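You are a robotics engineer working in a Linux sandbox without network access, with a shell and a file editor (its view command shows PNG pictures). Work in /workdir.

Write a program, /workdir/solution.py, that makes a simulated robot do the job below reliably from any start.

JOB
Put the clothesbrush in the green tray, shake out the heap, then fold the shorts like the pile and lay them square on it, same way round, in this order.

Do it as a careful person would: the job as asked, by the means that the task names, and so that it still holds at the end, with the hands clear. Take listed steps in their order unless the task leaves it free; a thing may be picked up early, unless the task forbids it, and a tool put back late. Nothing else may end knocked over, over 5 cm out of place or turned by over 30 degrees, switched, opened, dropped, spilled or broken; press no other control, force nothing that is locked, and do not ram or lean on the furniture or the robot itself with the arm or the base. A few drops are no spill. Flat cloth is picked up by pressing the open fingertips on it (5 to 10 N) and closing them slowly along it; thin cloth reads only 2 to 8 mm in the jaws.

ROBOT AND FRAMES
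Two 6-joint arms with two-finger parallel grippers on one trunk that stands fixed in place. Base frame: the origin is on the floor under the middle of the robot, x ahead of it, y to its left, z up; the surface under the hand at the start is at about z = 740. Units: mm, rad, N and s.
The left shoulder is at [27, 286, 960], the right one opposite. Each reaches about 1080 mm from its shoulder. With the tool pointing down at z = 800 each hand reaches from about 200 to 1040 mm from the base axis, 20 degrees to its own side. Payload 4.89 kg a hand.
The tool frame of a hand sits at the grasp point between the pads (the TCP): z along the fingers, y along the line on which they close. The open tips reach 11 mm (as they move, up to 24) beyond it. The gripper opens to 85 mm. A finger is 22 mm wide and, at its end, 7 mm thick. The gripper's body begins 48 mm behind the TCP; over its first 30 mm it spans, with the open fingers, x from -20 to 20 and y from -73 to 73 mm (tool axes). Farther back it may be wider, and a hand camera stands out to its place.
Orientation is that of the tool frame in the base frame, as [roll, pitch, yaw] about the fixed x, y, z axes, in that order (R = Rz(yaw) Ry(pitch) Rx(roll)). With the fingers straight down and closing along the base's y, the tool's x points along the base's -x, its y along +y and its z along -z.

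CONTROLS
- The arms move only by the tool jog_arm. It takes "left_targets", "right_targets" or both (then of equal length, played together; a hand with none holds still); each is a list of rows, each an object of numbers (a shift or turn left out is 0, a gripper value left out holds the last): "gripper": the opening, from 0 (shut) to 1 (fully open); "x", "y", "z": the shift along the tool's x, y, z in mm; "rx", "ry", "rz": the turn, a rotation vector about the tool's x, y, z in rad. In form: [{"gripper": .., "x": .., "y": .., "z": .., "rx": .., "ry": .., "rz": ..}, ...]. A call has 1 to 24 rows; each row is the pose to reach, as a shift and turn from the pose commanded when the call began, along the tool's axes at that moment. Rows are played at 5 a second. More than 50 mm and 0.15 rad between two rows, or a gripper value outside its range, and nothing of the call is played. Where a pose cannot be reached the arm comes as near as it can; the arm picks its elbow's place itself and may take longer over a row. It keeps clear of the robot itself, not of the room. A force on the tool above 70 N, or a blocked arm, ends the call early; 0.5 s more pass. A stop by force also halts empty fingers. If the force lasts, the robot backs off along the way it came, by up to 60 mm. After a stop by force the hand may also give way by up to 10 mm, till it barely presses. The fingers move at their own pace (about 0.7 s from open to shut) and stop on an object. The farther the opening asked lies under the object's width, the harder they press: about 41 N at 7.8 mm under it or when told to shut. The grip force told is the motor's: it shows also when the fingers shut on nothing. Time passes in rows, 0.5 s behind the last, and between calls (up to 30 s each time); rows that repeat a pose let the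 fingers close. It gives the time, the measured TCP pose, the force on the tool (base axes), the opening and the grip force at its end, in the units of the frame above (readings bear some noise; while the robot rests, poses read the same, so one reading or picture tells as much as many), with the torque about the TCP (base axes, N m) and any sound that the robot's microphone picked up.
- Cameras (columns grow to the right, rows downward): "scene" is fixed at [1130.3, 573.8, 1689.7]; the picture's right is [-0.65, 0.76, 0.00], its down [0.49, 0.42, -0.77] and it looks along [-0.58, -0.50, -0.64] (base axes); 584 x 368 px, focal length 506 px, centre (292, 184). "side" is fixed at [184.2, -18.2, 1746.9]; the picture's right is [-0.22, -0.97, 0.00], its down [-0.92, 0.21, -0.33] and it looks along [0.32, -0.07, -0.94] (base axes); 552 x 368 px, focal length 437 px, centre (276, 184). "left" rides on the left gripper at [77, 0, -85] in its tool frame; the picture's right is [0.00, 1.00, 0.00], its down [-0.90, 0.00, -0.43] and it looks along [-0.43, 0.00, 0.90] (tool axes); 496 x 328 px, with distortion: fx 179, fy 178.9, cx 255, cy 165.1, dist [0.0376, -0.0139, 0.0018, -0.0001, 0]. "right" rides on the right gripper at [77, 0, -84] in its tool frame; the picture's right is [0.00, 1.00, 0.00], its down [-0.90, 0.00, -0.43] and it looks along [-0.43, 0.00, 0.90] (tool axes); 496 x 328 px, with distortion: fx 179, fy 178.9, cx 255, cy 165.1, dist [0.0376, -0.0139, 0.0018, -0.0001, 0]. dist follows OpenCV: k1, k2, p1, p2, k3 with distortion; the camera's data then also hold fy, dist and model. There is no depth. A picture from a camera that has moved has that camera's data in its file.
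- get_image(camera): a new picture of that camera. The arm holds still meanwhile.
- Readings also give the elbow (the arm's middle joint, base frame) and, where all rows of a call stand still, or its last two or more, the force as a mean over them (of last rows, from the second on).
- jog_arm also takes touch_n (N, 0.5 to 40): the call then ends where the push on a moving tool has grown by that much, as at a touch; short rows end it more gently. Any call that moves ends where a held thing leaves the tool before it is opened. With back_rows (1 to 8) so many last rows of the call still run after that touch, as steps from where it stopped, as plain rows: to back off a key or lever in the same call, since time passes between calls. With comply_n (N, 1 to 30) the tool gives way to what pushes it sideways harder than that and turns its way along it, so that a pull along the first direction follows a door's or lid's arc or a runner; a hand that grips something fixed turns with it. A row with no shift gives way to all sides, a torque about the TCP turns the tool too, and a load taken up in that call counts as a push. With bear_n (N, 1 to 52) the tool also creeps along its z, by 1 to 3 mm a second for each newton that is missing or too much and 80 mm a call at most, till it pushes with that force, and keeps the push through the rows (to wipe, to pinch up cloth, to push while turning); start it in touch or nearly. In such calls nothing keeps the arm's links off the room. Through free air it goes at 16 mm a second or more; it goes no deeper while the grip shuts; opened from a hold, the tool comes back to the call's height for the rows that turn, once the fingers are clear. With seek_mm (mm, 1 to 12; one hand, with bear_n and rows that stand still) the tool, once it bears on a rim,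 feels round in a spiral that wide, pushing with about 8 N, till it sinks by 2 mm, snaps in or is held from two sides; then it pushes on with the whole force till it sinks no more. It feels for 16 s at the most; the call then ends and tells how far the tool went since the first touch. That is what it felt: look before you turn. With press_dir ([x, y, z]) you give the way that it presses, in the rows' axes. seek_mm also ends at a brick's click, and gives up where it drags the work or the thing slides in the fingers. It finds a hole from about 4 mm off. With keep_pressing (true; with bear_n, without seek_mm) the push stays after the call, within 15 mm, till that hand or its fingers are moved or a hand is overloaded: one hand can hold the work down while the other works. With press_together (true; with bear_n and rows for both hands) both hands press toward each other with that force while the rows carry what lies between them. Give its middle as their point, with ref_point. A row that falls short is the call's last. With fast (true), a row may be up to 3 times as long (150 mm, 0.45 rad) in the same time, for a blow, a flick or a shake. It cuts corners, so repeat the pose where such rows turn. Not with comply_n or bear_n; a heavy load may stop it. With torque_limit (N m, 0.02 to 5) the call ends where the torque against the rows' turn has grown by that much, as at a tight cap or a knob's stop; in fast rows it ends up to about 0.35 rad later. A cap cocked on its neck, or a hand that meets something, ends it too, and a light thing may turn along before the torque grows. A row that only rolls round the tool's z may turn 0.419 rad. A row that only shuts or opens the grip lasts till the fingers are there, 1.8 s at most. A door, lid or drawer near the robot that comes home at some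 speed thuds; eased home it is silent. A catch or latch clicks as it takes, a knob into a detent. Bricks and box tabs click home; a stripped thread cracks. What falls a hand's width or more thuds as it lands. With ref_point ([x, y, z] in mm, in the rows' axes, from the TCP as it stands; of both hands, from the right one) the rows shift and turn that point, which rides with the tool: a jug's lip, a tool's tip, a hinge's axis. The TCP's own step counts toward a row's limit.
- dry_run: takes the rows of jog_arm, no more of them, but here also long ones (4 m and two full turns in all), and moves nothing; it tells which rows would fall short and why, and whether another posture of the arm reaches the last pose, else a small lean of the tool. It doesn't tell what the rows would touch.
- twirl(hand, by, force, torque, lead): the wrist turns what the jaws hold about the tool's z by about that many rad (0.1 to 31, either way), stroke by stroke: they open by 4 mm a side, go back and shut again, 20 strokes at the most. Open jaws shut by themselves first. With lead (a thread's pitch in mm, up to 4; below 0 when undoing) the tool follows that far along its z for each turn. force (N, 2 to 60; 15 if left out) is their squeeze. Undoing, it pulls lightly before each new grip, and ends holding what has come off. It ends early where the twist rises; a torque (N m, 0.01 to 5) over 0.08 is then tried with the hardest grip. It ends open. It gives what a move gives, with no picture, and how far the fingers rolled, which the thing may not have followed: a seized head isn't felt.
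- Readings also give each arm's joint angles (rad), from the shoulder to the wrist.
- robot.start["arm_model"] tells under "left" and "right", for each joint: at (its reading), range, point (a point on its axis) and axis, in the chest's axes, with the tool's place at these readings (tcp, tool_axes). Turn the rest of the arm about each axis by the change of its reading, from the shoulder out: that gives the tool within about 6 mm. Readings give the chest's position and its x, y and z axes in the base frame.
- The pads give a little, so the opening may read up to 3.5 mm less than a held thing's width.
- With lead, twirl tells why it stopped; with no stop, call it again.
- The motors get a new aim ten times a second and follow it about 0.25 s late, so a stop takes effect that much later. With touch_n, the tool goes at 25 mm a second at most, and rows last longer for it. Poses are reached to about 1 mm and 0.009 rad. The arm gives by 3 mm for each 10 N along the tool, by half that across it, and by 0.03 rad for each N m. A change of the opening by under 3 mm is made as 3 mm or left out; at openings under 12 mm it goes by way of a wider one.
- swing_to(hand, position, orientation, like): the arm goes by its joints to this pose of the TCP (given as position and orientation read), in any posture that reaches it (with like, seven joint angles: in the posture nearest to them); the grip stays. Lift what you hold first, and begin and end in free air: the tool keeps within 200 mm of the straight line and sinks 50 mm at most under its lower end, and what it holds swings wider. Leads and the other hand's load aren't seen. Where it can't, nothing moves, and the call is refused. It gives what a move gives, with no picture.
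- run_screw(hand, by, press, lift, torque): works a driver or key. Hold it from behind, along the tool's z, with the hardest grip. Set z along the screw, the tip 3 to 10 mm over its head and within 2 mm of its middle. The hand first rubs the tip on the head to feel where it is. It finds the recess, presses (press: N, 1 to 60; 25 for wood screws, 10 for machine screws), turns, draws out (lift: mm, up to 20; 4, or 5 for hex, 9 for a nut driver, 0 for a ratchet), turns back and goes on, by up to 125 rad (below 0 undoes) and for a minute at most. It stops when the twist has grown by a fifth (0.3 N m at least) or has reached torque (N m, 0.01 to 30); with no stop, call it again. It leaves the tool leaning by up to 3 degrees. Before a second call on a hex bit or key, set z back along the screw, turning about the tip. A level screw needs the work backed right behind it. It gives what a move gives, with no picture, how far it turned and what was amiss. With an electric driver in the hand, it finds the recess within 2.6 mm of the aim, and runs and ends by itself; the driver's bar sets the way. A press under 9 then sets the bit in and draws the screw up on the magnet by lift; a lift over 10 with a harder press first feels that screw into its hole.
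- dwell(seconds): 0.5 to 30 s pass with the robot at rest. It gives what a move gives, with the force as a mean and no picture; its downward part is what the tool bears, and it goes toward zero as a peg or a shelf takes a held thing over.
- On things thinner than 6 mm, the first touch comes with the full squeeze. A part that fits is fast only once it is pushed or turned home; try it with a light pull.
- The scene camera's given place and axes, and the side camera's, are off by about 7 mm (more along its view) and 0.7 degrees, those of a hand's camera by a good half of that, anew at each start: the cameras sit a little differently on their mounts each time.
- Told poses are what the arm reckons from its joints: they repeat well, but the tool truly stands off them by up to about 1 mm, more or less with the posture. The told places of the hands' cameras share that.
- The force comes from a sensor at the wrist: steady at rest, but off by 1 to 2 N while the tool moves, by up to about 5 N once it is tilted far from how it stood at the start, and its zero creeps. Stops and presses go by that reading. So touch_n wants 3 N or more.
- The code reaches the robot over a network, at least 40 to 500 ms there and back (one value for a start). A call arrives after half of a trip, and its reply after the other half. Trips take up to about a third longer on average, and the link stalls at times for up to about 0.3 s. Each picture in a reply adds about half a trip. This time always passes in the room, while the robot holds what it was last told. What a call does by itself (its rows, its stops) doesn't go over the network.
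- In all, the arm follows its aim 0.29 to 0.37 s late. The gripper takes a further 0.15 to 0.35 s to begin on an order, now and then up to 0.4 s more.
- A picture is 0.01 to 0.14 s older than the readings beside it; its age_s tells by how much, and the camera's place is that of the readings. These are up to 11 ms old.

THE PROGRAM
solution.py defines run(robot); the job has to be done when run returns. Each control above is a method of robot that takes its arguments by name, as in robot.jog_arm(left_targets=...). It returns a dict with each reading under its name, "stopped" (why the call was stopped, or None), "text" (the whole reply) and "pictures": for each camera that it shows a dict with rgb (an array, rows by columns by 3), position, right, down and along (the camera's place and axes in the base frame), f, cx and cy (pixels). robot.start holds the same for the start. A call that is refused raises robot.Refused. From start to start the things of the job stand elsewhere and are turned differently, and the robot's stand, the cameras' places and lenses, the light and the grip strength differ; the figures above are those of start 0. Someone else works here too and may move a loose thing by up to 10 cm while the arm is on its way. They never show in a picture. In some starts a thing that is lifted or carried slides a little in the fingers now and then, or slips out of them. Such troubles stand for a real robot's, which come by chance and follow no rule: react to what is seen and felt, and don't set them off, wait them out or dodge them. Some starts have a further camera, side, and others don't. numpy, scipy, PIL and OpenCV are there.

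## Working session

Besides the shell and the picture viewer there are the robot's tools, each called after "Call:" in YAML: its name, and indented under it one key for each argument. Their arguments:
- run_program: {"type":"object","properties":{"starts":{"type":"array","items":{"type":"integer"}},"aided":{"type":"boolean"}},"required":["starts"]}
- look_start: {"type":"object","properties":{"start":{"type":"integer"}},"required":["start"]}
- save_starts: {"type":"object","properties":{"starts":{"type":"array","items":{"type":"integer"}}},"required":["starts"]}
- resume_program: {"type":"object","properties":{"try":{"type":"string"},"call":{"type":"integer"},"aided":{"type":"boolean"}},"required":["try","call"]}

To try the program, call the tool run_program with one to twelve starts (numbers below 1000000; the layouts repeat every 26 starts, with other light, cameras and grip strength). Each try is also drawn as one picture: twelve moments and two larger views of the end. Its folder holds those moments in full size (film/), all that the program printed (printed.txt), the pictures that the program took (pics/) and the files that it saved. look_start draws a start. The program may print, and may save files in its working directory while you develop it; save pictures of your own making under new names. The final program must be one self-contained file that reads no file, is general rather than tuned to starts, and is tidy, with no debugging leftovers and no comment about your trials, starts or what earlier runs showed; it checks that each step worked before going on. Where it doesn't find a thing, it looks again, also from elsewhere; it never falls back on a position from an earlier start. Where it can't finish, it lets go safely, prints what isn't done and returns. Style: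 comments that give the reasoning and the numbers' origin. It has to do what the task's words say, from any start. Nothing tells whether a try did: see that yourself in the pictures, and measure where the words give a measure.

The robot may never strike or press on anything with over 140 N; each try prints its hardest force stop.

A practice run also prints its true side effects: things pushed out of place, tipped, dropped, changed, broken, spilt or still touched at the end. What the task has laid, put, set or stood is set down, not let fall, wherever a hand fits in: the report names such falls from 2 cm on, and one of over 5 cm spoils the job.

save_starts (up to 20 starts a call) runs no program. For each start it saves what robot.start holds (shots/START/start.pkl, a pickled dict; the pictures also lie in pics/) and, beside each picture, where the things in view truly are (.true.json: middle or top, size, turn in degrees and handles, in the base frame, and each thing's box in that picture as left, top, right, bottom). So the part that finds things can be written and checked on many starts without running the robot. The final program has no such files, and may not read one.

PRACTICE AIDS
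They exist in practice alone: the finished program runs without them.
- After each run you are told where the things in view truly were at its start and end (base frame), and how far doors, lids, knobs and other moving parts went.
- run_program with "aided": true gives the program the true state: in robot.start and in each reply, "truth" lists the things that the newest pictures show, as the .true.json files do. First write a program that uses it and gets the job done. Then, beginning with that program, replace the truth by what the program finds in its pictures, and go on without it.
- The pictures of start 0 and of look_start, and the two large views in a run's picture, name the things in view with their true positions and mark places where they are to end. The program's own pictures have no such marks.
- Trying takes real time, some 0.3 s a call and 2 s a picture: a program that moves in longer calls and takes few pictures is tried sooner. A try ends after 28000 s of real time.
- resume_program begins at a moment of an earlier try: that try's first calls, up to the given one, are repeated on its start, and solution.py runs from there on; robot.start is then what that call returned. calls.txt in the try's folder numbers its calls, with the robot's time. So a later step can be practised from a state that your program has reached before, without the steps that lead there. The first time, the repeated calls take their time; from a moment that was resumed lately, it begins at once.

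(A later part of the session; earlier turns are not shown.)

```bash
cd /workdir/dev; sed -n 1,370p p3_job.py
```

```text
# --------------------------------------------------------------------- job

# The shorts lying flat, measured in pictures from above: across the waist, across the hems,
# from waist to hem, and from the hem to the crosswise fold that the pile shows.
WAIST, HEMS, LENGTH, HEM_LAYER = 380.0, 590.0, 475.0, 210.0
BOARD = 175.0  # half the side of the board under the pile, with 5 mm to spare
HIGH = np.array([720.0, 0.0, 1660.0])  # both hands reach it, and 710 mm of shorts clear the pile by 170
SWING = 28  # views this far to each side of a hanging tip give its depth
HIP = 255.0  # at table height a hand meets the robot's own beam if it comes any nearer
BITE = 30.0  # the fold along the middle is gripped this far below the waist's edge
LEAN = 8  # hands that hold a fold lean apart by this much, or their wrists would meet
FOLDINGS = 12  # cloth does not fall the same way twice, so a failed fold is worth starting over
EDGE = 18.0  # a 22 mm finger this far inside an edge is on the cloth despite 7 mm of error


def across(closing, freedom=0):
    """The camera's bearings for jaws that close along a bearing, give or take the freedom."""
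    changes = sorted(range(-freedom, freedom + 1, 10), key=abs)
    return [closing + change + side for change in changes for side in (90, -90)]


def together(steps):
    """A list of {hand: pose} as {hand: list of poses}."""
    return {h: [step[h] for step in steps] for h in steps[0]}


def pair(place, u, z, half, lean, trail=0, v=0, camera=90):
    """Both hands on a line across the place, leaning apart, the cameras that far round from ahead.

    Trail points the fingers back toward the robot, where the cloth lies that they draw along.
    """
    return {h: pose_from(h, place.at(u, v + SIDE[h] * half, z), turn(place.v, trail) @ turn(place.u, -SIDE[h] * lean)
                         @ tool_down(place.angle + camera * SIDE[h])) for h in HANDS}


def wheel(hand, angle, radius=0.0, hub=HIGH[2]):
    """A level hand on an upright wheel across the robot's front: 0 is its bottom, 180 its top."""
    a = np.radians(angle)
    p = level(HIGH, hub) + radius * np.array([0, SIDE[hand] * np.sin(a), -np.cos(a)])
    ahead = toward(arm_plane(hand, p))
    return np.r_[p, np.interp(angle, [0, 90, 180], [85, 70, 92]) * ahead[:2], -SIDE[hand] * min(angle, 150)]


def watch(hand, swing, z, distance):
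    """The hand's camera at height z, looking level at what hangs from the other hand."""
    way = arm_plane(hand, HIGH) + swing
    rot = tool_down(way + 180, 70)
    return pose_from(hand, level(HIGH, z) - distance * toward(way) - rot @ CAMERA, rot)


def grip_turn(hand, point, sides, aside=None, lean=0):
    """The tool's rotation for a grip with the camera toward one of those bearings, the earlier the better.

    As far as the reach allows the hand leans only about the closing line, so that both
    fingertips land together.
    """
    def cost(side, tilt):
        rot = tool_down(side, tilt)
        j = posture(hand, point + 40 * UP, rot)
        short = max(0, j["stretch"] - STRETCH) + max(0, TUCK - j["out"]) + max(0, j["twist"] - 160)
        tight = 0 if aside is None else max(0, 45 - room_between(body(hand, point + 40 * UP, rot, 60), aside))
        return abs(tilt - lean) + 0.7 * abs(wrap(side - sides[0], 180)) + 0.1 * j["twist"] + 5 * short + 2 * tight

    return tool_down(*min(((side, tilt) for side in sides for tilt in range(-40, 41, 5)), key=lambda c: cost(*c)))


class Job:
    def __init__(self, robot):
        self.robot, self.arms = robot, Arms(robot)
        self.wood = {}
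        self.pile = self.tray = self.table = self.left_edge = None
        self.stacked = False  # whether the shorts lie on the pile
        self.misses = 0  # pinches in a row that did not pick them up

    # ---- looking

    def look(self, hand):
        picture = self.robot.get_image(camera=hand)["pictures"][hand]
        view = View(picture, self.arms.body(other(hand)), self.wood.get(hand))
        self.wood[hand] = view.wood
        return view

    def lookout(self, hand, target, height):
        """A pose whose camera has the target in the clear part of its picture, from steeply above."""
        for tilt in range(0, 65, 3):
            rot = tool_down(self.table.angle + 180, tilt)
            p = target + height * (0.15 * rot[:, 0] - rot[:, 2]) - rot @ CAMERA
            if posture(hand, p, rot)["stretch"] <= STRETCH:
                break
        return pose_from(hand, p, rot)

    def look_at(self, hand, target, height):
        self.arms.travel(BRISK, **{other(hand): parked(other(hand)), hand: self.lookout(hand, target, height)})
        return self.look(hand)

    def on_table(self, points, margin=0.0):
        u, v = np.moveaxis(self.table.local(points), -1, 0)
        return (u > margin) & (u < 780 - margin) & (v < self.left_edge - margin) & (v > self.left_edge - 1150)

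    def off_pile(self, points):
        return self.on_table(points, -150) & ~inside(PILE, self.pile.local(points), 22)

    def off_board(self, point):
        """How far the point lies outside the board."""
        return np.linalg.norm(np.maximum(abs(self.pile.local(point) + 5) - BOARD + [20, 0], 0))

    def strip(self, u, z=0.0):
        """The middle of the free table left of the board."""
        return self.table.at(u, (BOARD + self.left_edge) / 2, z)

    def overlook(self, shift=0):
        """Both cameras over the table, half a metre up."""
        self.arms.travel(BRISK, left=pose_from("left", np.array([560 + shift, 240, 1300.0]), tool_down(180, -6)),
                         right=pose_from("right", np.array([670 - shift, -240, 1260.0]), tool_down(180, 2)))

    def survey(self, shift):
        """Find the pile and the table's edges."""
        self.overlook(shift)
        views = [self.look(h) for h in HANDS]
        self.pile, score = find(views, "cloth", PILE, PILE_Z - 3, np.array([600.0, 0, 0]), 450, range(-72, 73, 6))
        if score < 0.5:
            raise Trouble("the pile is not in view")
        self.table, self.left_edge = find_table(views, self.pile)
        log('pile', self.pile.origin, self.pile.angle, score, 'table', self.table.origin, self.table.angle, self.left_edge) #DEV
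        return views

    def find_pile_again(self, view, outline, doubt):
        """Someone may have moved it, by more than the doubt. The table's frame keeps its origin in front of it."""
        pile, score = find([view], "cloth", outline, PILE_Z - 3, self.pile.origin, 120, self.pile.angle + np.arange(-36, 37, 6))
        log('pile again', pile.origin, pile.angle, score); truth(self, 'folded blue shorts') #DEV
        if score > 0.45 and np.linalg.norm(pile.at(*outline.T) - self.pile.at(*outline.T), axis=1).max() > doubt:
            shift = self.table.local(pile.origin)[1]
            self.pile, self.table = pile, Place(self.table.at(0, shift), self.table.angle)
            self.left_edge -= shift

    # ---- handling cloth

    def pinch(self, grips, width, slack=0, shut=0, shifts=None):
        """Press the open fingertips on the cloth and close them along it. grips: {hand: (point, rotation)}.

        The tips touch with the TCP 18 to 23 mm up. Slack is for cloth of unknown height.
        """
        self.arms.travel(BRISK, STEADY, width=width,
                         **{h: [pose_from(h, p + (z + slack) * UP, rot) for z in (110, 33)] for h, (p, rot) in grips.items()})
        for hand in grips:
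            self.close_along(hand, width, shut, still=7 + slack // 4, shift=shifts[hand] if shifts else 0 * UP)

    def stroke(self, hand, first, last, force, still=4, shift=0 * UP):
        """Change the opening while the fingertips bear on the cloth; the still rows let them creep down first."""
        axes = self.arms.rotation(hand).T
        rows = [dict(zip(("x", "y", "z", "gripper"), map(float, (*(k * axes @ shift), (first + k * (last - first)) / JAW_WIDTH))))
                for k in [0] * still + [0.2, 0.4, 0.6, 0.8, 1]]
        self.arms.call(**{hand + "_targets": rows}, bear_n=force, press_dir=[float(c) for c in -axes[:, 2]])

    def close_along(self, hand, width, shut=0, **how):
        """10 N drags the lower layers along too."""
        try:
            self.stroke(hand, width, shut, 10, **how)
        except Slipped:  # a fold that collapses between the closing jaws is told as a loss
            self.arms.grip([hand], shut)
        say(self, 'pinched ' + hand) #DEV

    def unpinch(self, hand):
        """Open the fingers while they press on the cloth, which spreads the pinched pleat again."""
        with suppress(Slipped):
            self.stroke(hand, 0, JAW_WIDTH, 5, still=1)

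    def make_room(self, hand, goal):
        """Take the fingertips off the table, and lean the hand just far enough for the other one to get to that pose."""
        comer = other(hand)
        over = goal + np.r_[0, 0, 110, 0, 0, 0]
        way = [within_reach(comer, q) for q in (*np.linspace(self.arms.pose(comer), over, 7)[3:], goal)]
        bodies = np.vstack([body(comer, q[:3], rotation_of(comer, q), JAW_WIDTH) for q in way])
        options = [self.arms.pose(hand) + np.r_[0, 0, 6 + lean / 5, lean * toward(a)[:2], 0]
                   for lean in range(0, 51, 10) for a in range(0, 360 if lean else 1, 30)]

        def cost(q):
            q = within_reach(hand, q)
            return (np.linalg.norm(q[3:5] - self.arms.pose(hand)[3:5])
                    + 2 * max(0, 40 - room_between(body(hand, q[:3], rotation_of(hand, q), 5), bodies)))

        best = min(options, key=cost)
        log('make room', best - options[0], cost(best), cost(options[0])) #DEV
        self.arms.move(SLOW, **{hand: best})

    def must_hold(self, hands, what, least=0.8):
        """Empty jaws read 0; a layer of this cloth adds about 1.2 mm."""
        for hand in hands:
            if self.arms.gap(hand) < least:
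                raise Trouble(f"the {hand} hand does not hold {what}")

    def tighten(self):
        """Lift the fingertips off the table and draw them apart to a pull of 2 N; half their distance."""
        line = unit(level(self.arms.position("left") - self.arms.position("right")))
        for step in range(6):
            rise = 12 * UP * (step == 0)
            self.arms.move(SLOW, **{h: self.arms.shifted(h, 2.5 * SIDE[h] * line + rise) for h in HANDS})
            pull = min(-SIDE[h] * line @ self.arms.now[h + "_contact_force"] for h in HANDS)
            log('  pull', pull, self.arms.span()) #DEV
            if pull > (2 if step else 4):  # at first the sensors' offsets alone can show 2 N
                break
        say(self, 'tight %d' % step) #DEV
        return self.arms.span() / 2

    def let_go(self, hands, width):
        """Open, and draw the fingers out of the cloth: back along themselves and up."""
        with suppress(Slipped):
            self.arms.grip(hands, width)
        ways = {h: unit(UP - self.arms.rotation(h)[:, 2]) for h in hands}
        with suppress(Slipped):
            try:
                self.arms.move(STEADY, **{h: self.arms.shifted(h, 110 * ways[h]) for h in hands})
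            except Crowded:
                self.arms.move(STEADY, **{h: self.arms.shifted(h, 60 * ways[h] + 60 * unit(level(BASE[h] - self.arms.position(h))))
                                          for h in hands})

    def shake(self, hands, stroke):
        self.arms.move(FLICK, **{h: [self.arms.shifted(h, k * stroke) for k in (1, 1, 0, 0, 1, 1, 0)] for h in hands})

    def caught(self, hand):
        """Whether cloth hangs from the knuckles of an open hand, whose palm must look past the table."""
        view = self.look(hand)
        c = view.picture
        (top, bottom), (left, right) = np.int32(c["f"] * np.array([[0.5, 0.66], [-0.45, 0.45]]) + [[c["cy"]], [c["cx"]]])
        return (view.maps["hanging"][top:bottom, left:right] > 0.45).mean() > 0.2

    def pull_free(self, hand):
        """The other hand takes the shorts; the caught one points at it and draws back along its fingers."""
        self.hang_from(hand)
        self.turn_wheel(other(hand), self.take_lowest(other(hand)), [20, 55, 90], 1450)
        self.arms.move(BRISK, **pair(Place(HIGH, 0), -60, 1520, 250, 65, v=100))
        self.arms.move(STEADY, touch=15, **pair(Place(HIGH, 0), -60, 1520, 420, 65, v=100))

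    def holder(self):
        """The hand that the shorts hang from, if any. The other one lets go."""
        holder = max([h for h in HANDS if 0.8 < self.arms.gap(h) < 20], key=self.arms.gap, default=None)
        self.let_go([h for h in HANDS if h != holder], JAW_WIDTH)
        if holder is None:
            self.overlook()
            for hand in HANDS:
                if self.caught(hand):
                    self.pull_free(hand)
                    return other(hand)
        return holder

    def hang_from(self, hand):
        """Straight up first, so that the cloth sweeps nothing off the table; the other hand watches."""
        here = self.arms.position(hand)
        ahead = toward(arm_plane(hand, here))[:2]
        above = np.r_[here[:2], 1300, 40 * ahead, -80 * SIDE[hand]] if here[2] < 1300 else self.arms.pose(hand)
        self.arms.move(BRISK, **{hand: [above, wheel(hand, 180)],
                                 other(hand): [parked(other(hand)), watch(other(hand), 0, 1170, 330)]})
        self.must_hold([hand], "the shorts")
        self.stacked = False

    def put_down(self):
        """Free the hands without dropping anything: what hangs is laid beyond the board's left corner."""
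        hand = self.holder()
        if hand is None:
            return
        self.hang_from(hand)
        spot = self.table.at(400, BOARD + 60)
        ahead = toward(arm_plane(hand, spot))[:2]
        way = [np.r_[spot[:2], TABLE_Z + z, lean * ahead, 0] for z, lean in ((720, 70), (560, 60), (400, 50), (110, 30))]
        way = [pose for pose in way[:-1] if reachable({hand: pose})][:1] + way[-1:]
        self.arms.move(BRISK, STEADY, **{hand: way, other(hand): parked(other(hand))})
        self.let_go([hand], JAW_WIDTH)

    # ---- the brush

    def find_thing(self, views, kind, near, radius):
        outline, z = {"brush": (BRUSH, BRUSH_TOP_Z - 2), "tray": (TRAY, TRAY_RIM_Z)}[kind]
        place, score = find(views, kind, outline, z, near, radius, range(-90, 90, 12), lambda p: self.on_table(p, 10))
        log(kind, place.origin, place.angle, score); truth(self, {'brush': 'clothesbrush', 'tray': 'green tray'}[kind]) #DEV
        if score < 0.25:
            raise Trouble(f"the {kind} is not in view")
        return place

    def look_at_tray(self):
        view = self.look_at("right", level(self.tray.origin, TRAY_RIM_Z), 300)
        self.tray = self.find_thing([view], "tray", self.tray.origin, 150)
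        return view

    def take_brush(self, brush):
        """Look again from just above, since it may have been moved; grip its wooden back across the middle."""
        for _ in range(3):
            rot = grip_turn("right", level(brush.origin, BRUSH_GRIP_Z), across(brush.angle + 90))
            self.arms.move(BRISK, right=pose_from("right", level(brush.origin, BRUSH_GRIP_Z + 90), rot))
            last, brush = brush, self.find_thing([self.look("right")], "brush", brush.origin, 130)
            if np.linalg.norm(brush.origin - last.origin) < 12 and abs(wrap(brush.angle - last.angle, 180)) < 6:
                break
        self.arms.move(STEADY, right=pose_from("right", level(brush.origin, BRUSH_GRIP_Z + 45), rot))
        self.arms.move(SLOW, touch=12, right=pose_from("right", level(brush.origin, BRUSH_GRIP_Z), rot))
        self.arms.grip(["right"], 25)
        say(self, 'brush') #DEV
        if not 30 < self.arms.gap("right") < 48:
            raise Trouble("the brush is not in the jaws")

    def lay_brush(self):
        """Carry it 45 mm up, round the pile: should it slip, it lands upright on the bare table."""
        tilt = np.degrees(np.arcsin(self.arms.rotation("right")[2, 0]))

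        def over(point, height):
            poses = [pose_from("right", level(point, BRUSH_GRIP_Z + height), tool_down(self.tray.angle + a, -tilt))
                     for a in (0, 180)]
            return min(poses, key=lambda pose: abs(pose[5]))

        here, there = self.table.local(self.arms.position("right")), self.table.local(self.tray.origin)
        corner = self.table.at(min(max(here[0], there[0]), 400), there[1])
        self.arms.move(STEADY, right=[self.arms.shifted("right", 45 * UP), over(corner, 45), over(self.tray.origin, 45)])
        if contrast([self.look("right")], "tray", TRAY, TRAY_RIM_Z, self.tray, 5) < 0.18:  # 0.3 to 0.5 where it is
            self.arms.move(STEADY, right=self.lookout("right", level(self.tray.origin, TRAY_RIM_Z), 260))
            self.tray = self.find_thing([self.look("right")], "tray", self.tray.origin, 150)
            self.arms.move(STEADY, right=over(self.tray.origin, 45))
        self.arms.move(SLOW, touch=5, right=over(self.tray.origin, -4))
        say(self, 'put') #DEV
        self.let_go(["right"], 58)

    def check_brush(self, _=0):
        brush = self.find_thing([self.look_at_tray()], "brush", self.tray.origin, 150)
        if not inside(TRAY, self.tray.local(brush.at(*BRUSH.T)), 3).all():
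            raise Trouble("the brush does not lie in the tray")

    def tidy_brush(self, attempt):
        views = self.survey(60 * (attempt % 3))
        brush, self.tray = (self.find_thing(views, kind, self.table.at(350, 0), 700) for kind in ("brush", "tray"))
        self.look_at_tray()
        try:
            self.take_brush(brush)
            self.lay_brush()
        except Trouble:
            if 30 < self.arms.gap("right") < 48:
                down = (BRUSH_GRIP_Z - 4 - self.arms.position("right")[2]) * UP
                self.arms.move(SLOW, touch=5, right=self.arms.shifted("right", down))
            self.let_go(["right"], 58)
            raise
        self.check_brush()

    # ---- shaking out

    def heap_tip(self, attempt):
        """A point in the most pointed tip of the heap, the way into the cloth, and the heap's middle."""
        for target in (self.strip(260 + 40 * (attempt % 3), TABLE_Z), self.table.at(330, 0, TABLE_Z)):
            view = self.look_at("left", target, 540)
            with suppress(Trouble):
                patch = cloth_patch([view], target, 480, TABLE_Z + 12, self.off_pile)
                tips = [outermost(patch, toward(a)) for a in range(0, 360, 10)]
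                tips = [(tip, way) for tip, way in tips if self.on_table(tip + 45 * way, 40)]
                if tips:
                    tip, way = min(tips, key=lambda t: (np.linalg.norm(patch - t[0], axis=1) < 80).sum()
                                   + 30 * max(0, 45 - self.off_board(t[0] + 45 * t[1])))
                    log('heap tip', tip, way); truth(self) #DEV
                    return level(tip + 45 * way, TABLE_Z), way, patch.mean(0)
        raise Trouble("the shorts are not in view")

    def pick_up_heap(self, attempt):
        """A narrow pinch takes the top layer alone, so that whatever lies folded falls open."""
        if self.stacked:
            point, way, middle = self.pile.at(-85, -35, PILE_Z), self.pile.u, self.pile.origin
            self.look_at("left", point, 300)
        else:
            point, way, middle = self.heap_tip(attempt)
        self.pinch({"left": (point, grip_turn("left", point, across(bearing(way), 90), self.arms.body("right")))}, 40 + 14 * self.misses, 40)
        ahead = toward(arm_plane("left", self.strip(300)))[:2]
        self.arms.move(STEADY, left=self.arms.shifted("left", 150 * UP + 0.15 * level(middle - point)))
        self.misses = min(self.misses + 1, 3)
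        self.must_hold(["left"], "the heap")
        self.stacked, self.misses = False, 0
        self.arms.move(BRISK, left=[np.r_[level(middle, 1300), 40 * ahead, -80], np.r_[self.strip(300, 1560), 80 * ahead, -130]])
```

```bash
cd /workdir/dev; sed -n 371,730p p3_job.py
```

```text
        self.arms.move(BRISK, right=self.lookout("right", level(self.pile.origin, PILE_Z), 420))
        self.find_pile_again(self.look("right"), PILE, 0)
        self.arms.move(BRISK, left=[self.arms.pose("left"), wheel("left", 180)], right=watch("right", 0, 1170, 330))
        return "left"

    def hanging_tip(self, hand):
        """Where the lowest tip of the shorts comes to rest under the other hand."""
        plumb = Place(HIGH, arm_plane(hand, HIGH))
        heights = np.arange(880.0, 1500, 3)
        tip = lowest_tip([self.look(hand)], plumb, [0.0], heights)
        self.arms.move(BRISK, **{hand: watch(hand, -SWING, tip[2], 310)})
        slant = Place(HIGH, plumb.angle - SWING)
        for _ in range(6):
            view = self.look(hand)
            last, tip = tip, lowest_tip([view], slant, [0.0], heights)
            if np.linalg.norm(tip - last) < 7:
                break
        views = [view]
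        for swing in (SWING, 0):
            self.arms.move(BRISK, **{hand: watch(hand, swing, tip[2], 310)})
            views.append(self.look(hand))
        return lowest_tip(views, plumb, np.arange(-180.0, 181, 4), heights[abs(heights - tip[2] - 40) < 100])

    def take_lowest(self, hand):
        """Grip the lowest tip of what hangs from the other hand; how far below that it is."""
        deeper = 0
        for _ in range(4):
            tip = self.hanging_tip(hand)
            log('  tip', self.arms.now['t'], tip, low(self)) #DEV
            way = arm_plane(hand, tip)
            # Cloth that gets between the knuckles jams there: stay shallow, the palm lower than the pads.
            point = tip + (14 + deeper / 3) * UP + (deeper - 6) * toward(way)
            # The forearm's end hangs 165 mm under the wrist; it has to pass 20 mm over the pile.
            steepest = 90 + np.degrees(np.arcsin(np.clip((point[2] - PILE_Z - 185) / HAND_LENGTH, -1, 1)))
            self.arms.move(BRISK, STEADY, **{hand: [pose_from(hand, point - d * toward(way), tool_down(way + 180, min(tilt, steepest)))
                                                    for d, tilt in ((120, 88), (0, 97))]})
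            self.arms.grip([hand], 0)
            say(self, 'took ' + hand) #DEV
            if 1.4 < self.arms.gap(hand) < 9:  # at least two layers, and not a wad
                return self.arms.span()
            deeper += 10 * (self.arms.gap(hand) < 9)
            self.arms.grip([hand], JAW_WIDTH)
            self.arms.move(STEADY, BRISK, **{hand: [self.arms.shifted(hand, -100 * toward(way)), watch(hand, 0, tip[2], 330)]})
        raise Trouble("the hanging tip was missed")

    def turn_wheel(self, taker, span, angles, last_hub):
        """The lower hand rises and the upper one sinks, a sixth nearer than the cloth is long."""
        hubs = np.interp(angles, [0, angles[-1]], [HIGH[2] - span / 2, last_hub])
        self.arms.move(BRISK, **together([{h: wheel(h, a if h == taker else 180 - a, 0.42 * span, hub) for h in HANDS}
                                          for a, hub in zip(angles, hubs)]))

    def take_hem_corners(self, taker):
        """However shorts hang, an outer hem corner is lowest; hung by that one, the other is, 660 mm down."""
        self.shake([other(taker)], -110 * UP)
        for count in range(5):
            span = self.take_lowest(taker)
            log('span', span) #DEV
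            if span > 648 and count > 0:
                self.turn_wheel(taker, span, [20, 55, 90], 1420)
                return
            self.turn_wheel(taker, span, [20, 55, 90, 115], 1240)
            holder, taker = taker, other(taker)
            self.arms.grip([taker], JAW_WIDTH)
            back = self.arms.shifted(taker, -90 * self.arms.rotation(taker)[:, 2])
            self.arms.move(BRISK, **{holder: [self.arms.pose(holder), wheel(holder, 180, hub=1330)],
                                     taker: [back, watch(taker, 0, 1050, 380)]})
            self.arms.move(STEADY, **{holder: wheel(holder, 180)})
            self.must_hold([holder], "the hem's corner")
            if count > 0:
                self.shake([holder], -110 * UP)
        raise Trouble("the hem's corners were not found")

    def lay_by_hems(self):
        """Shake the shorts and lay them toward the robot, so that the waist lies flat beyond the board."""
        half = HEMS / 2 - 10
        beyond = self.table.local(self.pile.origin)[0] + BOARD + 105
        # As far left as the right hand will reach its waist corner, and never right of the pile.
        v = min(np.arange(235.0, 129, -15), key=lambda v: max(radial("right", self.table.at(beyond, v - WAIST / 2)), 930))
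        lane = Place(self.table.at(0, v), self.table.angle)
        # They hang 430 mm. If the arms reach that far, the waist lands 100 mm beyond and is drawn back flat.
        far = next(u for u in np.arange(beyond + 130, 0, -10)
                   if u < 300 or reachable(pair(lane, u + 25, TABLE_Z + 500, half, 30)))
        self.arms.move(BRISK, **pair(lane, far - 240, TABLE_Z + 740, 190, 40))
        self.shake(HANDS, -110 * UP)  # hanging slack, a twisted leg can unwind
        self.arms.move(BRISK, **pair(lane, far - 240, TABLE_Z + 620, half - 5, 30))
        self.shake(HANDS, 120 * lane.u + 40 * UP)
        self.must_hold(HANDS, "the hem's corner")
        self.arms.move(STEADY, **pair(lane, far, TABLE_Z + 500, half, 30))
        spy(self, 'hem hold %.0f %.0f' % (far, beyond), self.table) #DEV
        way = [(far - 20, 410), (far - 70, 350), ((far + beyond) / 2 - 235, 200), (max(beyond - 410, 40), 60)]
        steps = [pair(lane, u, TABLE_Z + z, half, 30) for u, z in way]
        steps[-1]["right"][2] += PILE_Z - TABLE_Z  # its leg lies on the pile
        self.arms.move(STEADY, **together(steps))
        self.let_go(HANDS, JAW_WIDTH)
        if any([self.caught(h) for h in HANDS]):
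            raise Trouble("the hem is caught on a hand")
        return Place(lane.at(beyond, 0), lane.angle)

    def find_waist(self, near, bow):
        """The waist's corners, a place in the middle of its edge, and the view that shows them."""
        view = self.look_at("left", near.at(-235, 0, TABLE_Z), 560)
        patch = cloth_patch([view], near.at(-170, 0), 450, TABLE_Z + 4, self.off_pile)
        along = near.u
        for _ in range(2):
            aside = np.cross(UP, along)
            corners = {h: outermost(patch, unit(along + 0.8 * SIDE[h] * aside))[0] for h in HANDS}
            along = np.cross(unit(corners["left"] - corners["right"]), UP)
        waist = Place((corners["left"] + corners["right"]) / 2, bearing(along))
        width = np.linalg.norm(corners["left"] - corners["right"])
        u, v = waist.local(patch).T
        edge = np.array([u[abs(v - at) < 12].max(initial=-99) for at in (-120, -60, 0, 60, 120)])
        log('waist', self.table.local(corners['left']), self.table.local(corners['right']), 'width', width, 'edge', edge); truth(self, place=self.table) #DEV
        # Where the waistband is turned under, the edge is too wide or, once drawn by its corners, hollow.
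        if not WAIST - 80 < width < WAIST + 16 or abs(edge).max() > bow:
            raise Trouble("the waist does not lie open")
        return corners, Place(waist.at(edge[2], 0), waist.angle), view

    def behind_edge(self, place, half):
        """How far behind the table's near edge both hands may sink to its height."""
        return next(back for back in range(80, 0, -5) if back == 25
                    or min(place.at(-back, s * half)[0] for s in (1, -1)) >= HIP)

    def spread(self, corners, waist):
        """Shake the shorts by the waist and draw them over the table's edge, which wipes the legs flat.

        At each corner the inner finger stays where it lands, 27 mm in, and the outer one sweeps the
        side seam against it. That pleat runs down the leg, so it leaves the waistband straight.
        """
        points = {h: level(corners[h] - 15 * waist.u - SIDE[h] * 2 * waist.v, TABLE_Z) for h in HANDS}
        log('off board', self.off_board(points['right'])) #DEV
        self.pinch({h: (points[h], grip_turn(h, points[h], waist.angle + np.r_[180, 170, 190, 160, 200])) for h in HANDS},
                   50, shifts={h: -SIDE[h] * 25 * waist.v for h in HANDS})
        self.must_hold(HANDS, "the waist's corner", 2)
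        # The gap between the legs is to lie beside the board, the waist's middle in the right hand's reach.
        between = self.table.at(50, BOARD + 65)
        end = min(self.table.at(480, np.arange(BOARD + 65, -50, -10)), key=lambda p: max(radial("right", p), 1005))
        lane = Place(end, bearing(end - between))
        near = -np.linalg.norm(end - between) - 50
        edge = Place(lane.at(near, 0), self.table.angle)
        half = min(self.arms.span() / 2 - 8, 150)
        self.arms.move(STEADY, BRISK, **together([{h: self.arms.shifted(h, 100 * UP - 40 * waist.u) for h in HANDS},
                                                 pair(edge, 200, TABLE_Z + 590, half, 25, v=-60, camera=180)]))
        self.arms.move(SLOW, touch=4, **pair(edge, 200, TABLE_Z + 590, 174, 25, v=-60, camera=180))
        half = self.arms.span() / 2 - 4
        say(self, 'stretched %.0f' % half) #DEV
        self.shake(HANDS, 120 * edge.u + 40 * UP)
        self.must_hold(HANDS, "the waist's corner")
        spy(self, 'waist hold', self.table) #DEV
        way = [(edge, -80, 570, 25, 20), (edge, -80, 350, 25, 28), (edge, -self.behind_edge(edge, half), 130, 25, 35),
               (lane, near + 20, 100, 25, 30), (lane, -110, 90, 15, 0), (lane, -15, 40, 5, 0)]
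        self.arms.move(BRISK, BRISK, BRISK, STEADY, **together(
            [pair(place, u, TABLE_Z + z, half, lean, trail, camera=180) for place, u, z, lean, trail in way]))
        say(self, 'dragged') #DEV
        self.let_go(HANDS, 50)
        return lane

    # ---- folding

    def leg_gap(self, view, place):
        """The middle and width of the bare table between the legs, within 60 mm of the place and along its v."""
        v = np.arange(-110.0, 111, 2)
        points = place.at(np.arange(-12.0, 13, 6)[:, None], v[None], TABLE_Z + 4)
        labels, count = ndimage.label(np.median(shows([view], "cloth", points)[0], axis=0) < 0.5)
        runs = [v[labels == k] for k in range(1, count + 1)]
        log('  gap', [(float(r.mean()), float(np.ptp(r) + 2)) for r in runs]) #DEV
        run = max((r for r in runs if abs(r).min() < 60), key=len, default=None)
        return (place.at(0, 0, TABLE_Z), 0) if run is None else (place.at(0, run.mean(), TABLE_Z), np.ptp(run) + 2)

    def join_legs(self, view, waist):
        """Draw the legs' inner edges together, as near the hems as the jaws span the gap; where they meet."""
        for length in np.arange(LENGTH - 45, LENGTH - 100, -10):
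            between, width = self.leg_gap(view, Place(waist.at(-length, 0), waist.angle))
            if 6 < width < JAW_WIDTH - 20 and self.on_table(between, 15):
                break
        else:
            raise Trouble("the legs do not lie side by side")
        rot = grip_turn("left", between, [bearing(between - waist.origin)])
        for _ in range(4):
            log('between', length, self.table.local(between), width, 'off board', self.off_board(between)) #DEV
            if width < 14:
                return between, rot
            if width > JAW_WIDTH - 12:
                break
            self.pinch({"left": (between, rot)}, JAW_WIDTH, shut=JAW_WIDTH - width)
            with suppress(Slipped):
                self.arms.grip(["left"], self.arms.gap("left") + 4)
            with suppress(Slipped):
                self.arms.move(STEADY, left=self.arms.shifted("left", 22 * UP))
            self.arms.move(STEADY, grip={"left": JAW_WIDTH}, left=pose_from("left", between + 130 * UP, rot))
            between, width = self.leg_gap(self.look("left"), Place(between, waist.angle))
        raise Trouble("the legs do not come together")

    def take_centre_line(self, lane):
        """The left hand pinches the inner edges of both legs together, the right one the waist's middle."""
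        _, waist, view = self.find_waist(lane, 19)
        between, rot = self.join_legs(view, waist)
        self.pinch({"left": (between, rot)}, 68)
        self.must_hold(["left"], "both legs", 3.3)
        middle = waist.at(-BITE, 0, TABLE_Z)
        rot = grip_turn("right", middle, bearing(middle - between) + np.r_[0, -10, -20])
        self.make_room("left", pose_from("right", middle + 25 * UP, rot))
        self.pinch({"right": (middle, rot)}, JAW_WIDTH)
        for _ in range(2):
            if self.arms.gap("right") < 4.3:  # the upper panel alone reads 3.2 to 3.7
                self.unpinch("right")
                self.close_along("right", JAW_WIDTH)
        if self.arms.gap("right") < 4.3:
            self.unpinch("right")
            raise Trouble("the back of the waist was not gripped")

    def swing_round(self, half, middle, z, angle):
        """Lift a line that is held right hand far, left hand near, and turn it to lie across the robot's front."""
        right, left = self.arms.position("right"), self.arms.position("left")
        here, first = (right + left) / 2, angle + wrap(bearing(left - right) - 90 - angle)
        last = pair(Place(middle, angle), 0, z, half, LEAN)
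        steps = [{h: self.arms.shifted(h, 110 * UP) for h in HANDS}]
        for k in (0.25, 0.5, 0.75, 1):
            place = Place(here + (middle - here) * k, first + (angle - first) * k)
            height = np.interp(k, [0, 0.5], [here[2] + 110, z])
            steps.append({h: np.r_[place.at(0, SIDE[h] * half, height), (1 - k) * steps[0][h][3:] + k * last[h][3:]]
                          for h in HANDS})
        self.arms.move(STEADY, **steps[0])
        say(self, 'lifted') #DEV
        self.arms.move(STEADY, **together(steps[1:]))
        self.must_hold(HANDS, "the fold")

    def fold_lengthwise(self):
        """Lifted by the centre line the halves fall together; they are laid down over the table's edge.

        Gives the place where the crosswise fold is to meet the centre line, u toward the hems.
        """
        half = self.tighten()
        v = min(np.arange(BOARD + 90, BOARD + 50, -5), key=lambda v: max(radial("right", self.table.at(310, v)), 945))
        lane = Place(self.table.at(0, v - (LENGTH - HEM_LAYER - 18) + BITE + half), self.table.angle)
        self.swing_round(half, lane.at(170, 0), TABLE_Z + 400, lane.angle)
        spy(self, 'ridge hold', self.table) #DEV
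        way = [(-70, 380, 15), (-min(70, self.behind_edge(lane, half)), 140, 35), (30, 115, 35), (220, 95, 40), (315, 58, 40)]
        steps = [pair(lane, u, TABLE_Z + z, half, LEAN, trail) for u, z, trail in way]
        steps[-1]["left"][2] -= 20  # the hems lie on the table,
        steps[-1]["right"][2] += 14  # the waist on the pile
        self.arms.move(BRISK, BRISK, STEADY, **together(steps))
        say(self, 'laid half') #DEV
        self.must_hold(HANDS, "the fold")
        self.let_go(HANDS, 36)
        return Place(self.table.at(330, v), lane.angle + 90)

    def find_crease(self, near):
        """Check the half-folded shorts; both ends of the line, square to the legs, where they are to be folded."""
        view = self.look_at("left", near.at(20, 160, TABLE_Z), 450)
        patch = cloth_patch([view], near.at(60, 150), 350, TABLE_Z + 6, self.off_pile)
        u, v = near.local(patch).T
        stations = np.arange(50.0, 251, 20)
        hems = np.array([u[abs(v - at) < 4].max(initial=-99) for at in stations])
        slope, offset = np.polyfit(stations, hems, 1)
        crease = Place(near.at(offset - HEM_LAYER, 0), near.angle - np.clip(np.degrees(slope), 0, 6))
        u, v = crease.local(patch).T
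        sides = np.array([(v[abs(u - at) < 10].min(initial=999), v[abs(u - at) < 10].max(initial=-999))
                          for at in (0, 60, 120, 175)])
        log('half', hems, 'slope', np.degrees(slope), 'crease', offset - HEM_LAYER, 'sides', sides); truth(self, place=crease) #DEV
        if (abs(offset - HEM_LAYER) > 50 or abs(hems - slope * stations - offset).max() > 12 or abs(np.degrees(slope) - 4) > 6
                or abs(np.ptp(sides, axis=1) - 280).max() > 24 or np.ptp(sides[:, 0]) > 38 or np.ptp(sides) < 283):
            raise Trouble("the halves do not lie on each other")
        self.find_pile_again(self.look_at("right", self.pile.at(0, -80, PILE_Z), 400), PILE_RIGHT, 20)
        return crease.at(0, sides[0, 0] + EDGE, TABLE_Z + 3), crease.at(0, sides[0, 1] - EDGE - 12, TABLE_Z + 3)

    def stack(self, far, near):
        """Lifted by the crease the shorts fold themselves; drawn over the pile, the longer waist end lies on top."""
        line = bearing(near - far)
        near_rot = grip_turn("left", near, [line], lean=10)
        far_rot = grip_turn("right", far, line + np.r_[180, 170, 160, 150], body("left", near + 40 * UP, near_rot, 80), 10)
        near_rot = grip_turn("left", near, [line], body("right", far + 40 * UP, far_rot, 80), 10)
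        self.pinch({"right": (far, far_rot), "left": (near, near_rot)}, 80)
        self.must_hold(HANDS, "both halves", 3)
        half = self.tighten()
        v = PILE_BOX[0, 1] + 7 + EDGE + half  # the waist end of the fold stands out by 7 mm
        self.swing_round(half, self.pile.at(-60, v), PILE_Z + 340, self.pile.angle)
        spy(self, 'crease hold', self.pile) #DEV
        # The ends land 60 mm short and are drawn on; the crease ends 18 mm beyond the fingers.
        way = [(-200, 320, 0), (-200, 200, 20), (-120, 150, 28), (0, 90, 40), (100, 40, 40), (PILE_BOX[1, 0] - 18, 28, 40)]
        self.stacked = True
        self.arms.move(STEADY, **together([pair(self.pile, u, PILE_Z + z, half, LEAN, trail, v) for u, z, trail in way]))
        say(self, 'laid on pile') #DEV
        self.must_hold(HANDS, "the fold")
        self.let_go(HANDS, 36)

    def check_stack(self):
        view = self.look_at("right", level(self.pile.origin, PILE_Z), 430)
        over, rough = judge_stack(view, self.pile)
        log('STACK over', over, 'rough', rough); truth(self, place=self.pile); self.robot.get_image(camera='scene') #DEV
        if over.max() > 11:  # 15 mm are allowed, and the picture is good to 4
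            raise Trouble("the shorts do not lie square on the pile")

    def fold_shorts(self, attempt):
        holder = self.holder() if attempt else None
        if holder:
            self.hang_from(holder)
        taker = other(holder or self.pick_up_heap(attempt))
        try:
            self.take_hem_corners(taker)
        except Slipped:
            raise
        except Trouble:  # it hangs doubled or in a wad, and would go on doing so
            self.put_down()
            raise
        lane = self.lay_by_hems()
        for last in (False, False, True):
            corners, waist, _ = self.find_waist(lane, 40)
            try:
                lane = self.spread(corners, waist)
                self.take_centre_line(lane)
                break
            except Trouble as trouble:
                log('TROUBLE inner', trouble) #DEV
                if last or any(self.arms.gap(h) < 20 and self.arms.position(h)[2] > TABLE_Z + 75 for h in HANDS):
                    raise
                self.let_go(HANDS, JAW_WIDTH)
        self.stack(*self.find_crease(self.fold_lengthwise()))
        self.check_stack()

    def park(self, _=0):
        self.arms.travel(BRISK, **{h: parked(h) for h in HANDS})

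    def clear_away(self, _=0):
        self.put_down()
        self.park()


def keep_trying(step, attempts):
    """Run a step until its checks pass. Gives the last trouble, or None."""
    for attempt in range(attempts):
        try:
            step(attempt)
            return None
        except Trouble as trouble:
            why = str(trouble)
            say(step.__self__, 'TROUBLE ' + why) #DEV
    return why


def run(robot):
    job = Job(robot)
    start_dev(job) #DEV
    trouble = keep_trying(job.tidy_brush, 6)
    if trouble:
        keep_trying(job.park, 2)
        print(f"Not done: the brush is not in the tray ({trouble}); the shorts were not begun.")
        return
    trouble = keep_trying(job.fold_shorts, FOLDINGS)
    say(job, 'END %s' % trouble) #DEV
    if trouble:
        keep_trying(job.clear_away, 3)
        print(f"Not done: the shorts do not lie neatly folded on the pile ({trouble}).")
        return
    trouble = keep_trying(job.check_brush, 2)
    keep_trying(job.park, 2)
    print(f"Not done: the brush has left the tray ({trouble})." if trouble else "Done.")
```

```bash
cd /workdir; ls runs/041_start36 runs/041_start36/pics | head -60; head -30 runs/041_start36/calls.txt | cut -c1-200
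```

```text
runs/041_start36:
calls.txt
film
film.png
log.txt
pics
printed.txt
solution.py

runs/041_start36/pics:
000_left.json
000_left.png
000_right.json
000_right.png
000_scene.json
000_scene.png
000_side.json
000_side.png
002_left.json
002_left.png
003_right.json
003_right.png
006_right.json
006_right.png
008_right.json
008_right.png
015_right.json
015_right.png
021_right.json
021_right.png
023_left.json
023_left.png
024_right.json
024_right.png
027_right.json
027_right.png
029_right.json
029_right.png
038_left.json
038_left.png
039_right.json
039_right.png
042_right.json
042_right.png
044_right.json
044_right.png
050_right.json
050_right.png
052_right.json
052_right.png
060_right.json
060_right.png
062_left.json
062_left.png
063_right.json
063_right.png
066_right.json
066_right.png
068_right.json
068_right.png
1 1.9 s jog_arm
2 2.0 s get_image
3 2.2 s get_image
4 6.8 s jog_arm
5 6.9 s get_image
6 9.4 s jog_arm
7 9.5 s get_image
8 10.6 s jog_arm
9 13.2 s jog_arm
10 15.1 s jog_arm
11 20.1 s jog_arm
12 20.2 s get_image
13 23.0 s jog_arm
14 24.4 s jog_arm
15 25.7 s jog_arm
16 27.1 s jog_arm
17 27.1 s get_image
18 29.4 s jog_arm
19 29.5 s get_image
20 29.7 s get_image
21 34.7 s jog_arm
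22 34.8 s get_image
23 36.4 s jog_arm
24 36.5 s get_image
25 37.8 s jog_arm
26 40.3 s jog_arm
27 42.4 s jog_arm
28 45.2 s jog_arm
29 46.5 s jog_arm
30 48.7 s jog_arm
```

```bash
cd /workdir/dev; cat raw.py pick.py; grep -h "TRUE clothesbrush\|^put\|^brush t\|^stopped\|TRUE green" ../runs/041_start{29,35,43,45,51,56,167}/log.txt | sed 's/l.*\(.r.,\)/\1/' | cut -c1-130 | head -80
```

```text
import sys,os,glob
from tools import *
# raw.py folder:num,num ... raw pictures by number
ims=[]
for a in sys.argv[1:]:
    n,ks=a.split(':'); r,s=n.split('_')
    for k in ks.split(','):
        f=glob.glob(f'../runs/{r}_start{s}/pics/{int(k):03d}_*.png')[0]; im=np.uint8(255*(cv2.imread(f)/255.)**.7)
        cv2.putText(im,n+' '+os.path.basename(f)[:-4],(5,15),0,.5,(0,0,255),1); ims.append(im)
sheet(ims,int(os.environ.get('C',3)),'../v/a.png',h=int(os.environ.get('H',280)))
import sys,os,glob,re
from tools import *
# pick.py RUN starts which : pictures that follow scene pictures. which = letters of H,W,R,C ; shows scene (s) and/or next hand picture
run,starts,which=sys.argv[1:4]; show=os.environ.get('S','n'); H=int(os.environ.get('H',250)); ims=[]
for s in starts.split(','):
    s,_,only=s.partition(':')
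    d=f'../runs/{run}_start{s}/'; fs=[f for f in sorted(glob.glob(d+'pics/*.png')) if '/000_' not in f]
    ev=[l[0].upper() for l in open(d+'log.txt') if re.match('hem hold|waist hold|ridge hold|crease hold|STACK',l)]
    sc=[i for i,f in enumerate(fs) if 'scene' in f]; n=0
    for e,i in zip(ev,sc):
        if e not in which: continue
        n+=1
        if only and str(n) not in only: continue
        nxt=[f for f in fs[i+1:] if 'scene' not in f and 'side' not in f][:1] if e!='S' else [fs[i-1]]
        for f in ([fs[i]] if 's' in show else [])+(nxt if 'n' in show or 'o' in show else []):
            im=cv2.imread(f)
            if 'o' in show and 'scene' not in f:
                p=load(f); R=float(os.environ.get('R',330)); al=p['along']-.42*p['down']; c=p['position']+al*(745-p['position'][2])/al[2]
                im=og(p,float(os.environ.get('Z',750)),c[0]-R,c[0]+R,c[1]-R,c[1]+R,2*R/H)
            elif 'scene' not in f and 'c' in show: im=im[:230,70:430]
            im=np.uint8(255*(im/255.)**.8); cv2.putText(im,f's{s} {e}{n} '+os.path.basename(f)[:3],(5,im.shape[0]-8),0,.55,(0,0,255),2); ims.append(im)
sheet(ims,int(os.environ.get('C',5)),'../v/a.png',h=H)
   TRUE clothesbrush [713.0, -106.0, 757.0] 91.0
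   TRUE green tray [412.0, -363.0, 751.0] 81.0
   TRUE clothesbrush [713.0, -106.0, 757.0] 91.0
brush t=16 wa'r', [715, -110, 769], [0.4, -0.2, 0.8], 39.9)
stopped: stopped in row 2 (right hand): the force on the tool changed by as much as was asked; the commanded pose now l
put t=24 wa'r', [412, -366, 773], [0.3, 0.0, 1.4], 39.9)
   TRUE green tray [412.0, -363.0, 751.0] 81.0
   TRUE clothesbrush [415.0, -367.0, 761.0] -9.0
   TRUE green tray [412.0, -363.0, 751.0] 81.0
   TRUE clothesbrush [415.0, -367.0, 761.0] -9.0
   TRUE clothesbrush [863.0, 7.0, 757.0] 87.0
   TRUE green tray [633.0, -327.0, 751.0] 115.0
   TRUE clothesbrush [863.0, 7.0, 757.0] 87.0
   TRUE clothesbrush [863.0, 7.0, 757.0] 87.0
brush t=16 wa'r', [865, 1, 769], [0.0, -0.5, 0.0], 40.0)
stopped: stopped in row 2 (right hand): the force on the tool changed by as much as was asked; the commanded pose now l
put t=23 wa'r', [627, -330, 778], [0.4, -0.7, -0.3], 40.0)
   TRUE green tray [633.0, -327.0, 751.0] 115.0
   TRUE clothesbrush [632.0, -328.0, 761.0] 26.0
   TRUE green tray [633.0, -327.0, 751.0] 115.0
   TRUE clothesbrush [632.0, -328.0, 761.0] 26.0
   TRUE clothesbrush [861.0, 15.0, 757.0] 68.0
   TRUE green tray [629.0, -305.0, 751.0] 90.0
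   TRUE clothesbrush [861.0, 15.0, 757.0] 68.0
brush t=15 wa'r', [863, 13, 769], [0.3, -0.1, 1.4], 40.1)
stopped: stopped in row 2 (right hand): the force on the tool changed by as much as was asked; the commanded pose now l
put t=21 wa'r', [629, -310, 793], [1.1, 0.7, 1.1], 40.1)
   TRUE green tray [629.0, -305.0, 751.0] 90.0
   TRUE clothesbrush [630.0, -310.0, 761.0] 0.0
stopped: stopped in row 2 (right hand): the force on the tool changed by as much as was asked; the commanded pose now l
   TRUE green tray [629.0, -305.0, 751.0] 90.0
   TRUE clothesbrush [630.0, -310.0, 761.0] 0.0
   TRUE clothesbrush [699.0, -115.0, 757.0] 79.0
   TRUE green tray [441.0, -450.0, 751.0] 84.0
   TRUE clothesbrush [699.0, -115.0, 757.0] 79.0
brush t=17 wa'r', [699, -114, 769], [0.2, 0.0, 0.5], 40.1)
stopped: stopped in row 2 (right hand): the force on the tool changed by as much as was asked; the commanded pose now l
put t=24 wa'r', [441, -451, 773], [0.3, 0.1, 0.8], 40.1)
   TRUE green tray [441.0, -450.0, 751.0] 84.0
   TRUE clothesbrush [440.0, -451.0, 761.0] -6.0
   TRUE green tray [441.0, -450.0, 751.0] 84.0
   TRUE clothesbrush [440.0, -451.0, 761.0] -6.0
   TRUE clothesbrush [716.0, 45.0, 757.0] 112.0
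   TRUE green tray [492.0, -338.0, 751.0] 101.0
   TRUE clothesbrush [716.0, 45.0, 757.0] 112.0
brush t=16 wa'r', [718, 45, 769], [-0.1, 0.1, -0.1], 40.0)
stopped: stopped in row 2 (right hand): the force on the tool changed by as much as was asked; the commanded pose now l
put t=23 wa'r', [490, -342, 775], [0.5, -0.4, 0.4], 39.7)
   TRUE green tray [492.0, -338.0, 751.0] 101.0
   TRUE clothesbrush [491.0, -341.0, 761.0] 10.0
stopped: stopped in row 12 (left hand): the force on the tool passed its limit at 70 N (the readings are from after the
stopped: stopped in row 2 (left hand): the force on the tool changed by as much as was asked; the commanded pose now li
   TRUE green tray [492.0, -338.0, 751.0] 101.0
   TRUE clothesbrush [491.0, -341.0, 761.0] 10.0
   TRUE clothesbrush [763.0, -146.0, 757.0] 81.0
   TRUE green tray [510.0, -471.0, 751.0] 77.0
   TRUE clothesbrush [763.0, -146.0, 757.0] 81.0
brush t=17 wa'r', [764, -150, 770], [0.2, 0.3, 1.0], 39.6)
stopped: stopped in row 18 (right hand): the held thing left the tool; the commanded pose is now the measured one
   TRUE clothesbrush [700.0, -472.0, 757.0] -12.0
   TRUE green tray [510.0, -471.0, 751.0] 77.0
   TRUE clothesbrush [700.0, -472.0, 757.0] -12.0
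brush t=42 wa'r', [701, -473, 769], [0.1, 0.1, 0.6], 40.0)
stopped: stopped in row 2 (right hand): the force on the tool changed by as much as was asked; the commanded pose now l
put t=48 wa'r', [510, -473, 773], [0.5, -0.2, 1.6], 39.6)
   TRUE green tray [510.0, -471.0, 751.0] 77.0
   TRUE clothesbrush [509.0, -473.0, 761.0] -12.0
   TRUE green tray [510.0, -471.0, 751.0] 77.0
   TRUE clothesbrush [509.0, -473.0, 761.0] -12.0
   TRUE clothesbrush [780.0, -10.0, 757.0] 115.0
   TRUE green tray [517.0, -404.0, 751.0] 76.0
   TRUE clothesbrush [780.0, -10.0, 757.0] 115.0
   TRUE clothesbrush [780.0, -10.0, 757.0] 115.0
brush t=21 wa'r', [774, 4, 769], [0.2, 0.4, 0.6], 39.6)
stopped: stopped in row 3 (right hand): the force on the tool changed by as much as was asked; the commanded pose now l
put t=29 wa'r', [509, -406, 774], [0.5, -0.3, 0.8], 39.6)
   TRUE green tray [517.0, -404.0, 751.0] 76.0
   TRUE clothesbrush [524.0, -409.0, 761.0] 166.0
```

```bash
cd /workdir/dev; python3 raw.py 041_36:6,8,15,21,27,29; cat ../runs/041_start36/printed.txt | head -20; sed -n 1,22p ../runs/041_start36/log.txt | cut -c1-250
```

```text
Not done: the shorts do not lie neatly folded on the pile (the halves do not lie on each other).
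variant 0
pile [642.0, -195.0, 0.0] 2.95 0.76 table [452.0, -205.0, 0.0] -0.05 554.0
brush [855.0, -215.0, 0.0] -86.43 0.65
   TRUE clothesbrush [855.0, -213.0, 757.0] 94.0
tray [592.0, -461.0, 0.0] -12.32 0.75
tray [590.0, -464.0, 0.0] -12.1 0.77
   TRUE green tray [589.0, -462.0, 751.0] 78.0
brush [854.0, -218.0, 0.0] -85.52 0.73
   TRUE clothesbrush [855.0, -213.0, 757.0] 94.0
brush t=15 wall=21 ('l', [380, 470, 1180], [-0.3, 0.2, 0.3], 85.3) ('r', [854, -218, 769], [-0.6, -0.1, 1.0], 40.1)
stopped: stopped in row 2 (right hand): the force on the tool changed by as much as was asked; the commanded pose now l
put t=23 wall=32 ('l', [380, 470, 1180], [-0.6, 0.1, 0.1], 85.3) ('r', [591, -465, 772], [0.2, -0.2, 0.6], 39.4)
tray [586.0, -463.0, 0.0] -12.41 0.5
   TRUE green tray [588.0, -462.0, 751.0] 78.0
brush [541.0, -455.0, 0.0] -13.71 0.8
   TRUE clothesbrush [542.0, -455.0, 772.0] -12.0
TROUBLE the brush does not lie in the tray t=27 wall=38 ('l', [380, 470, 1180], [-0.6, 0.3, 0.8], 85.3) ('r', [623, -464, 977], [-0.5, -0.1, -0.4], 85.3)
pile [641.0, -195.0, 0.0] 2.65 0.74 table [455.0, -203.0, 0.0] -0.35 554.0
brush [542.0, -459.0, 0.0] -8.31 0.69
   TRUE clothesbrush [542.0, -455.0, 772.0] -12.0
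tray [589.0, -461.0, 0.0] -12.56 0.47
tray [587.0, -463.0, 0.0] -12.22 0.5
```

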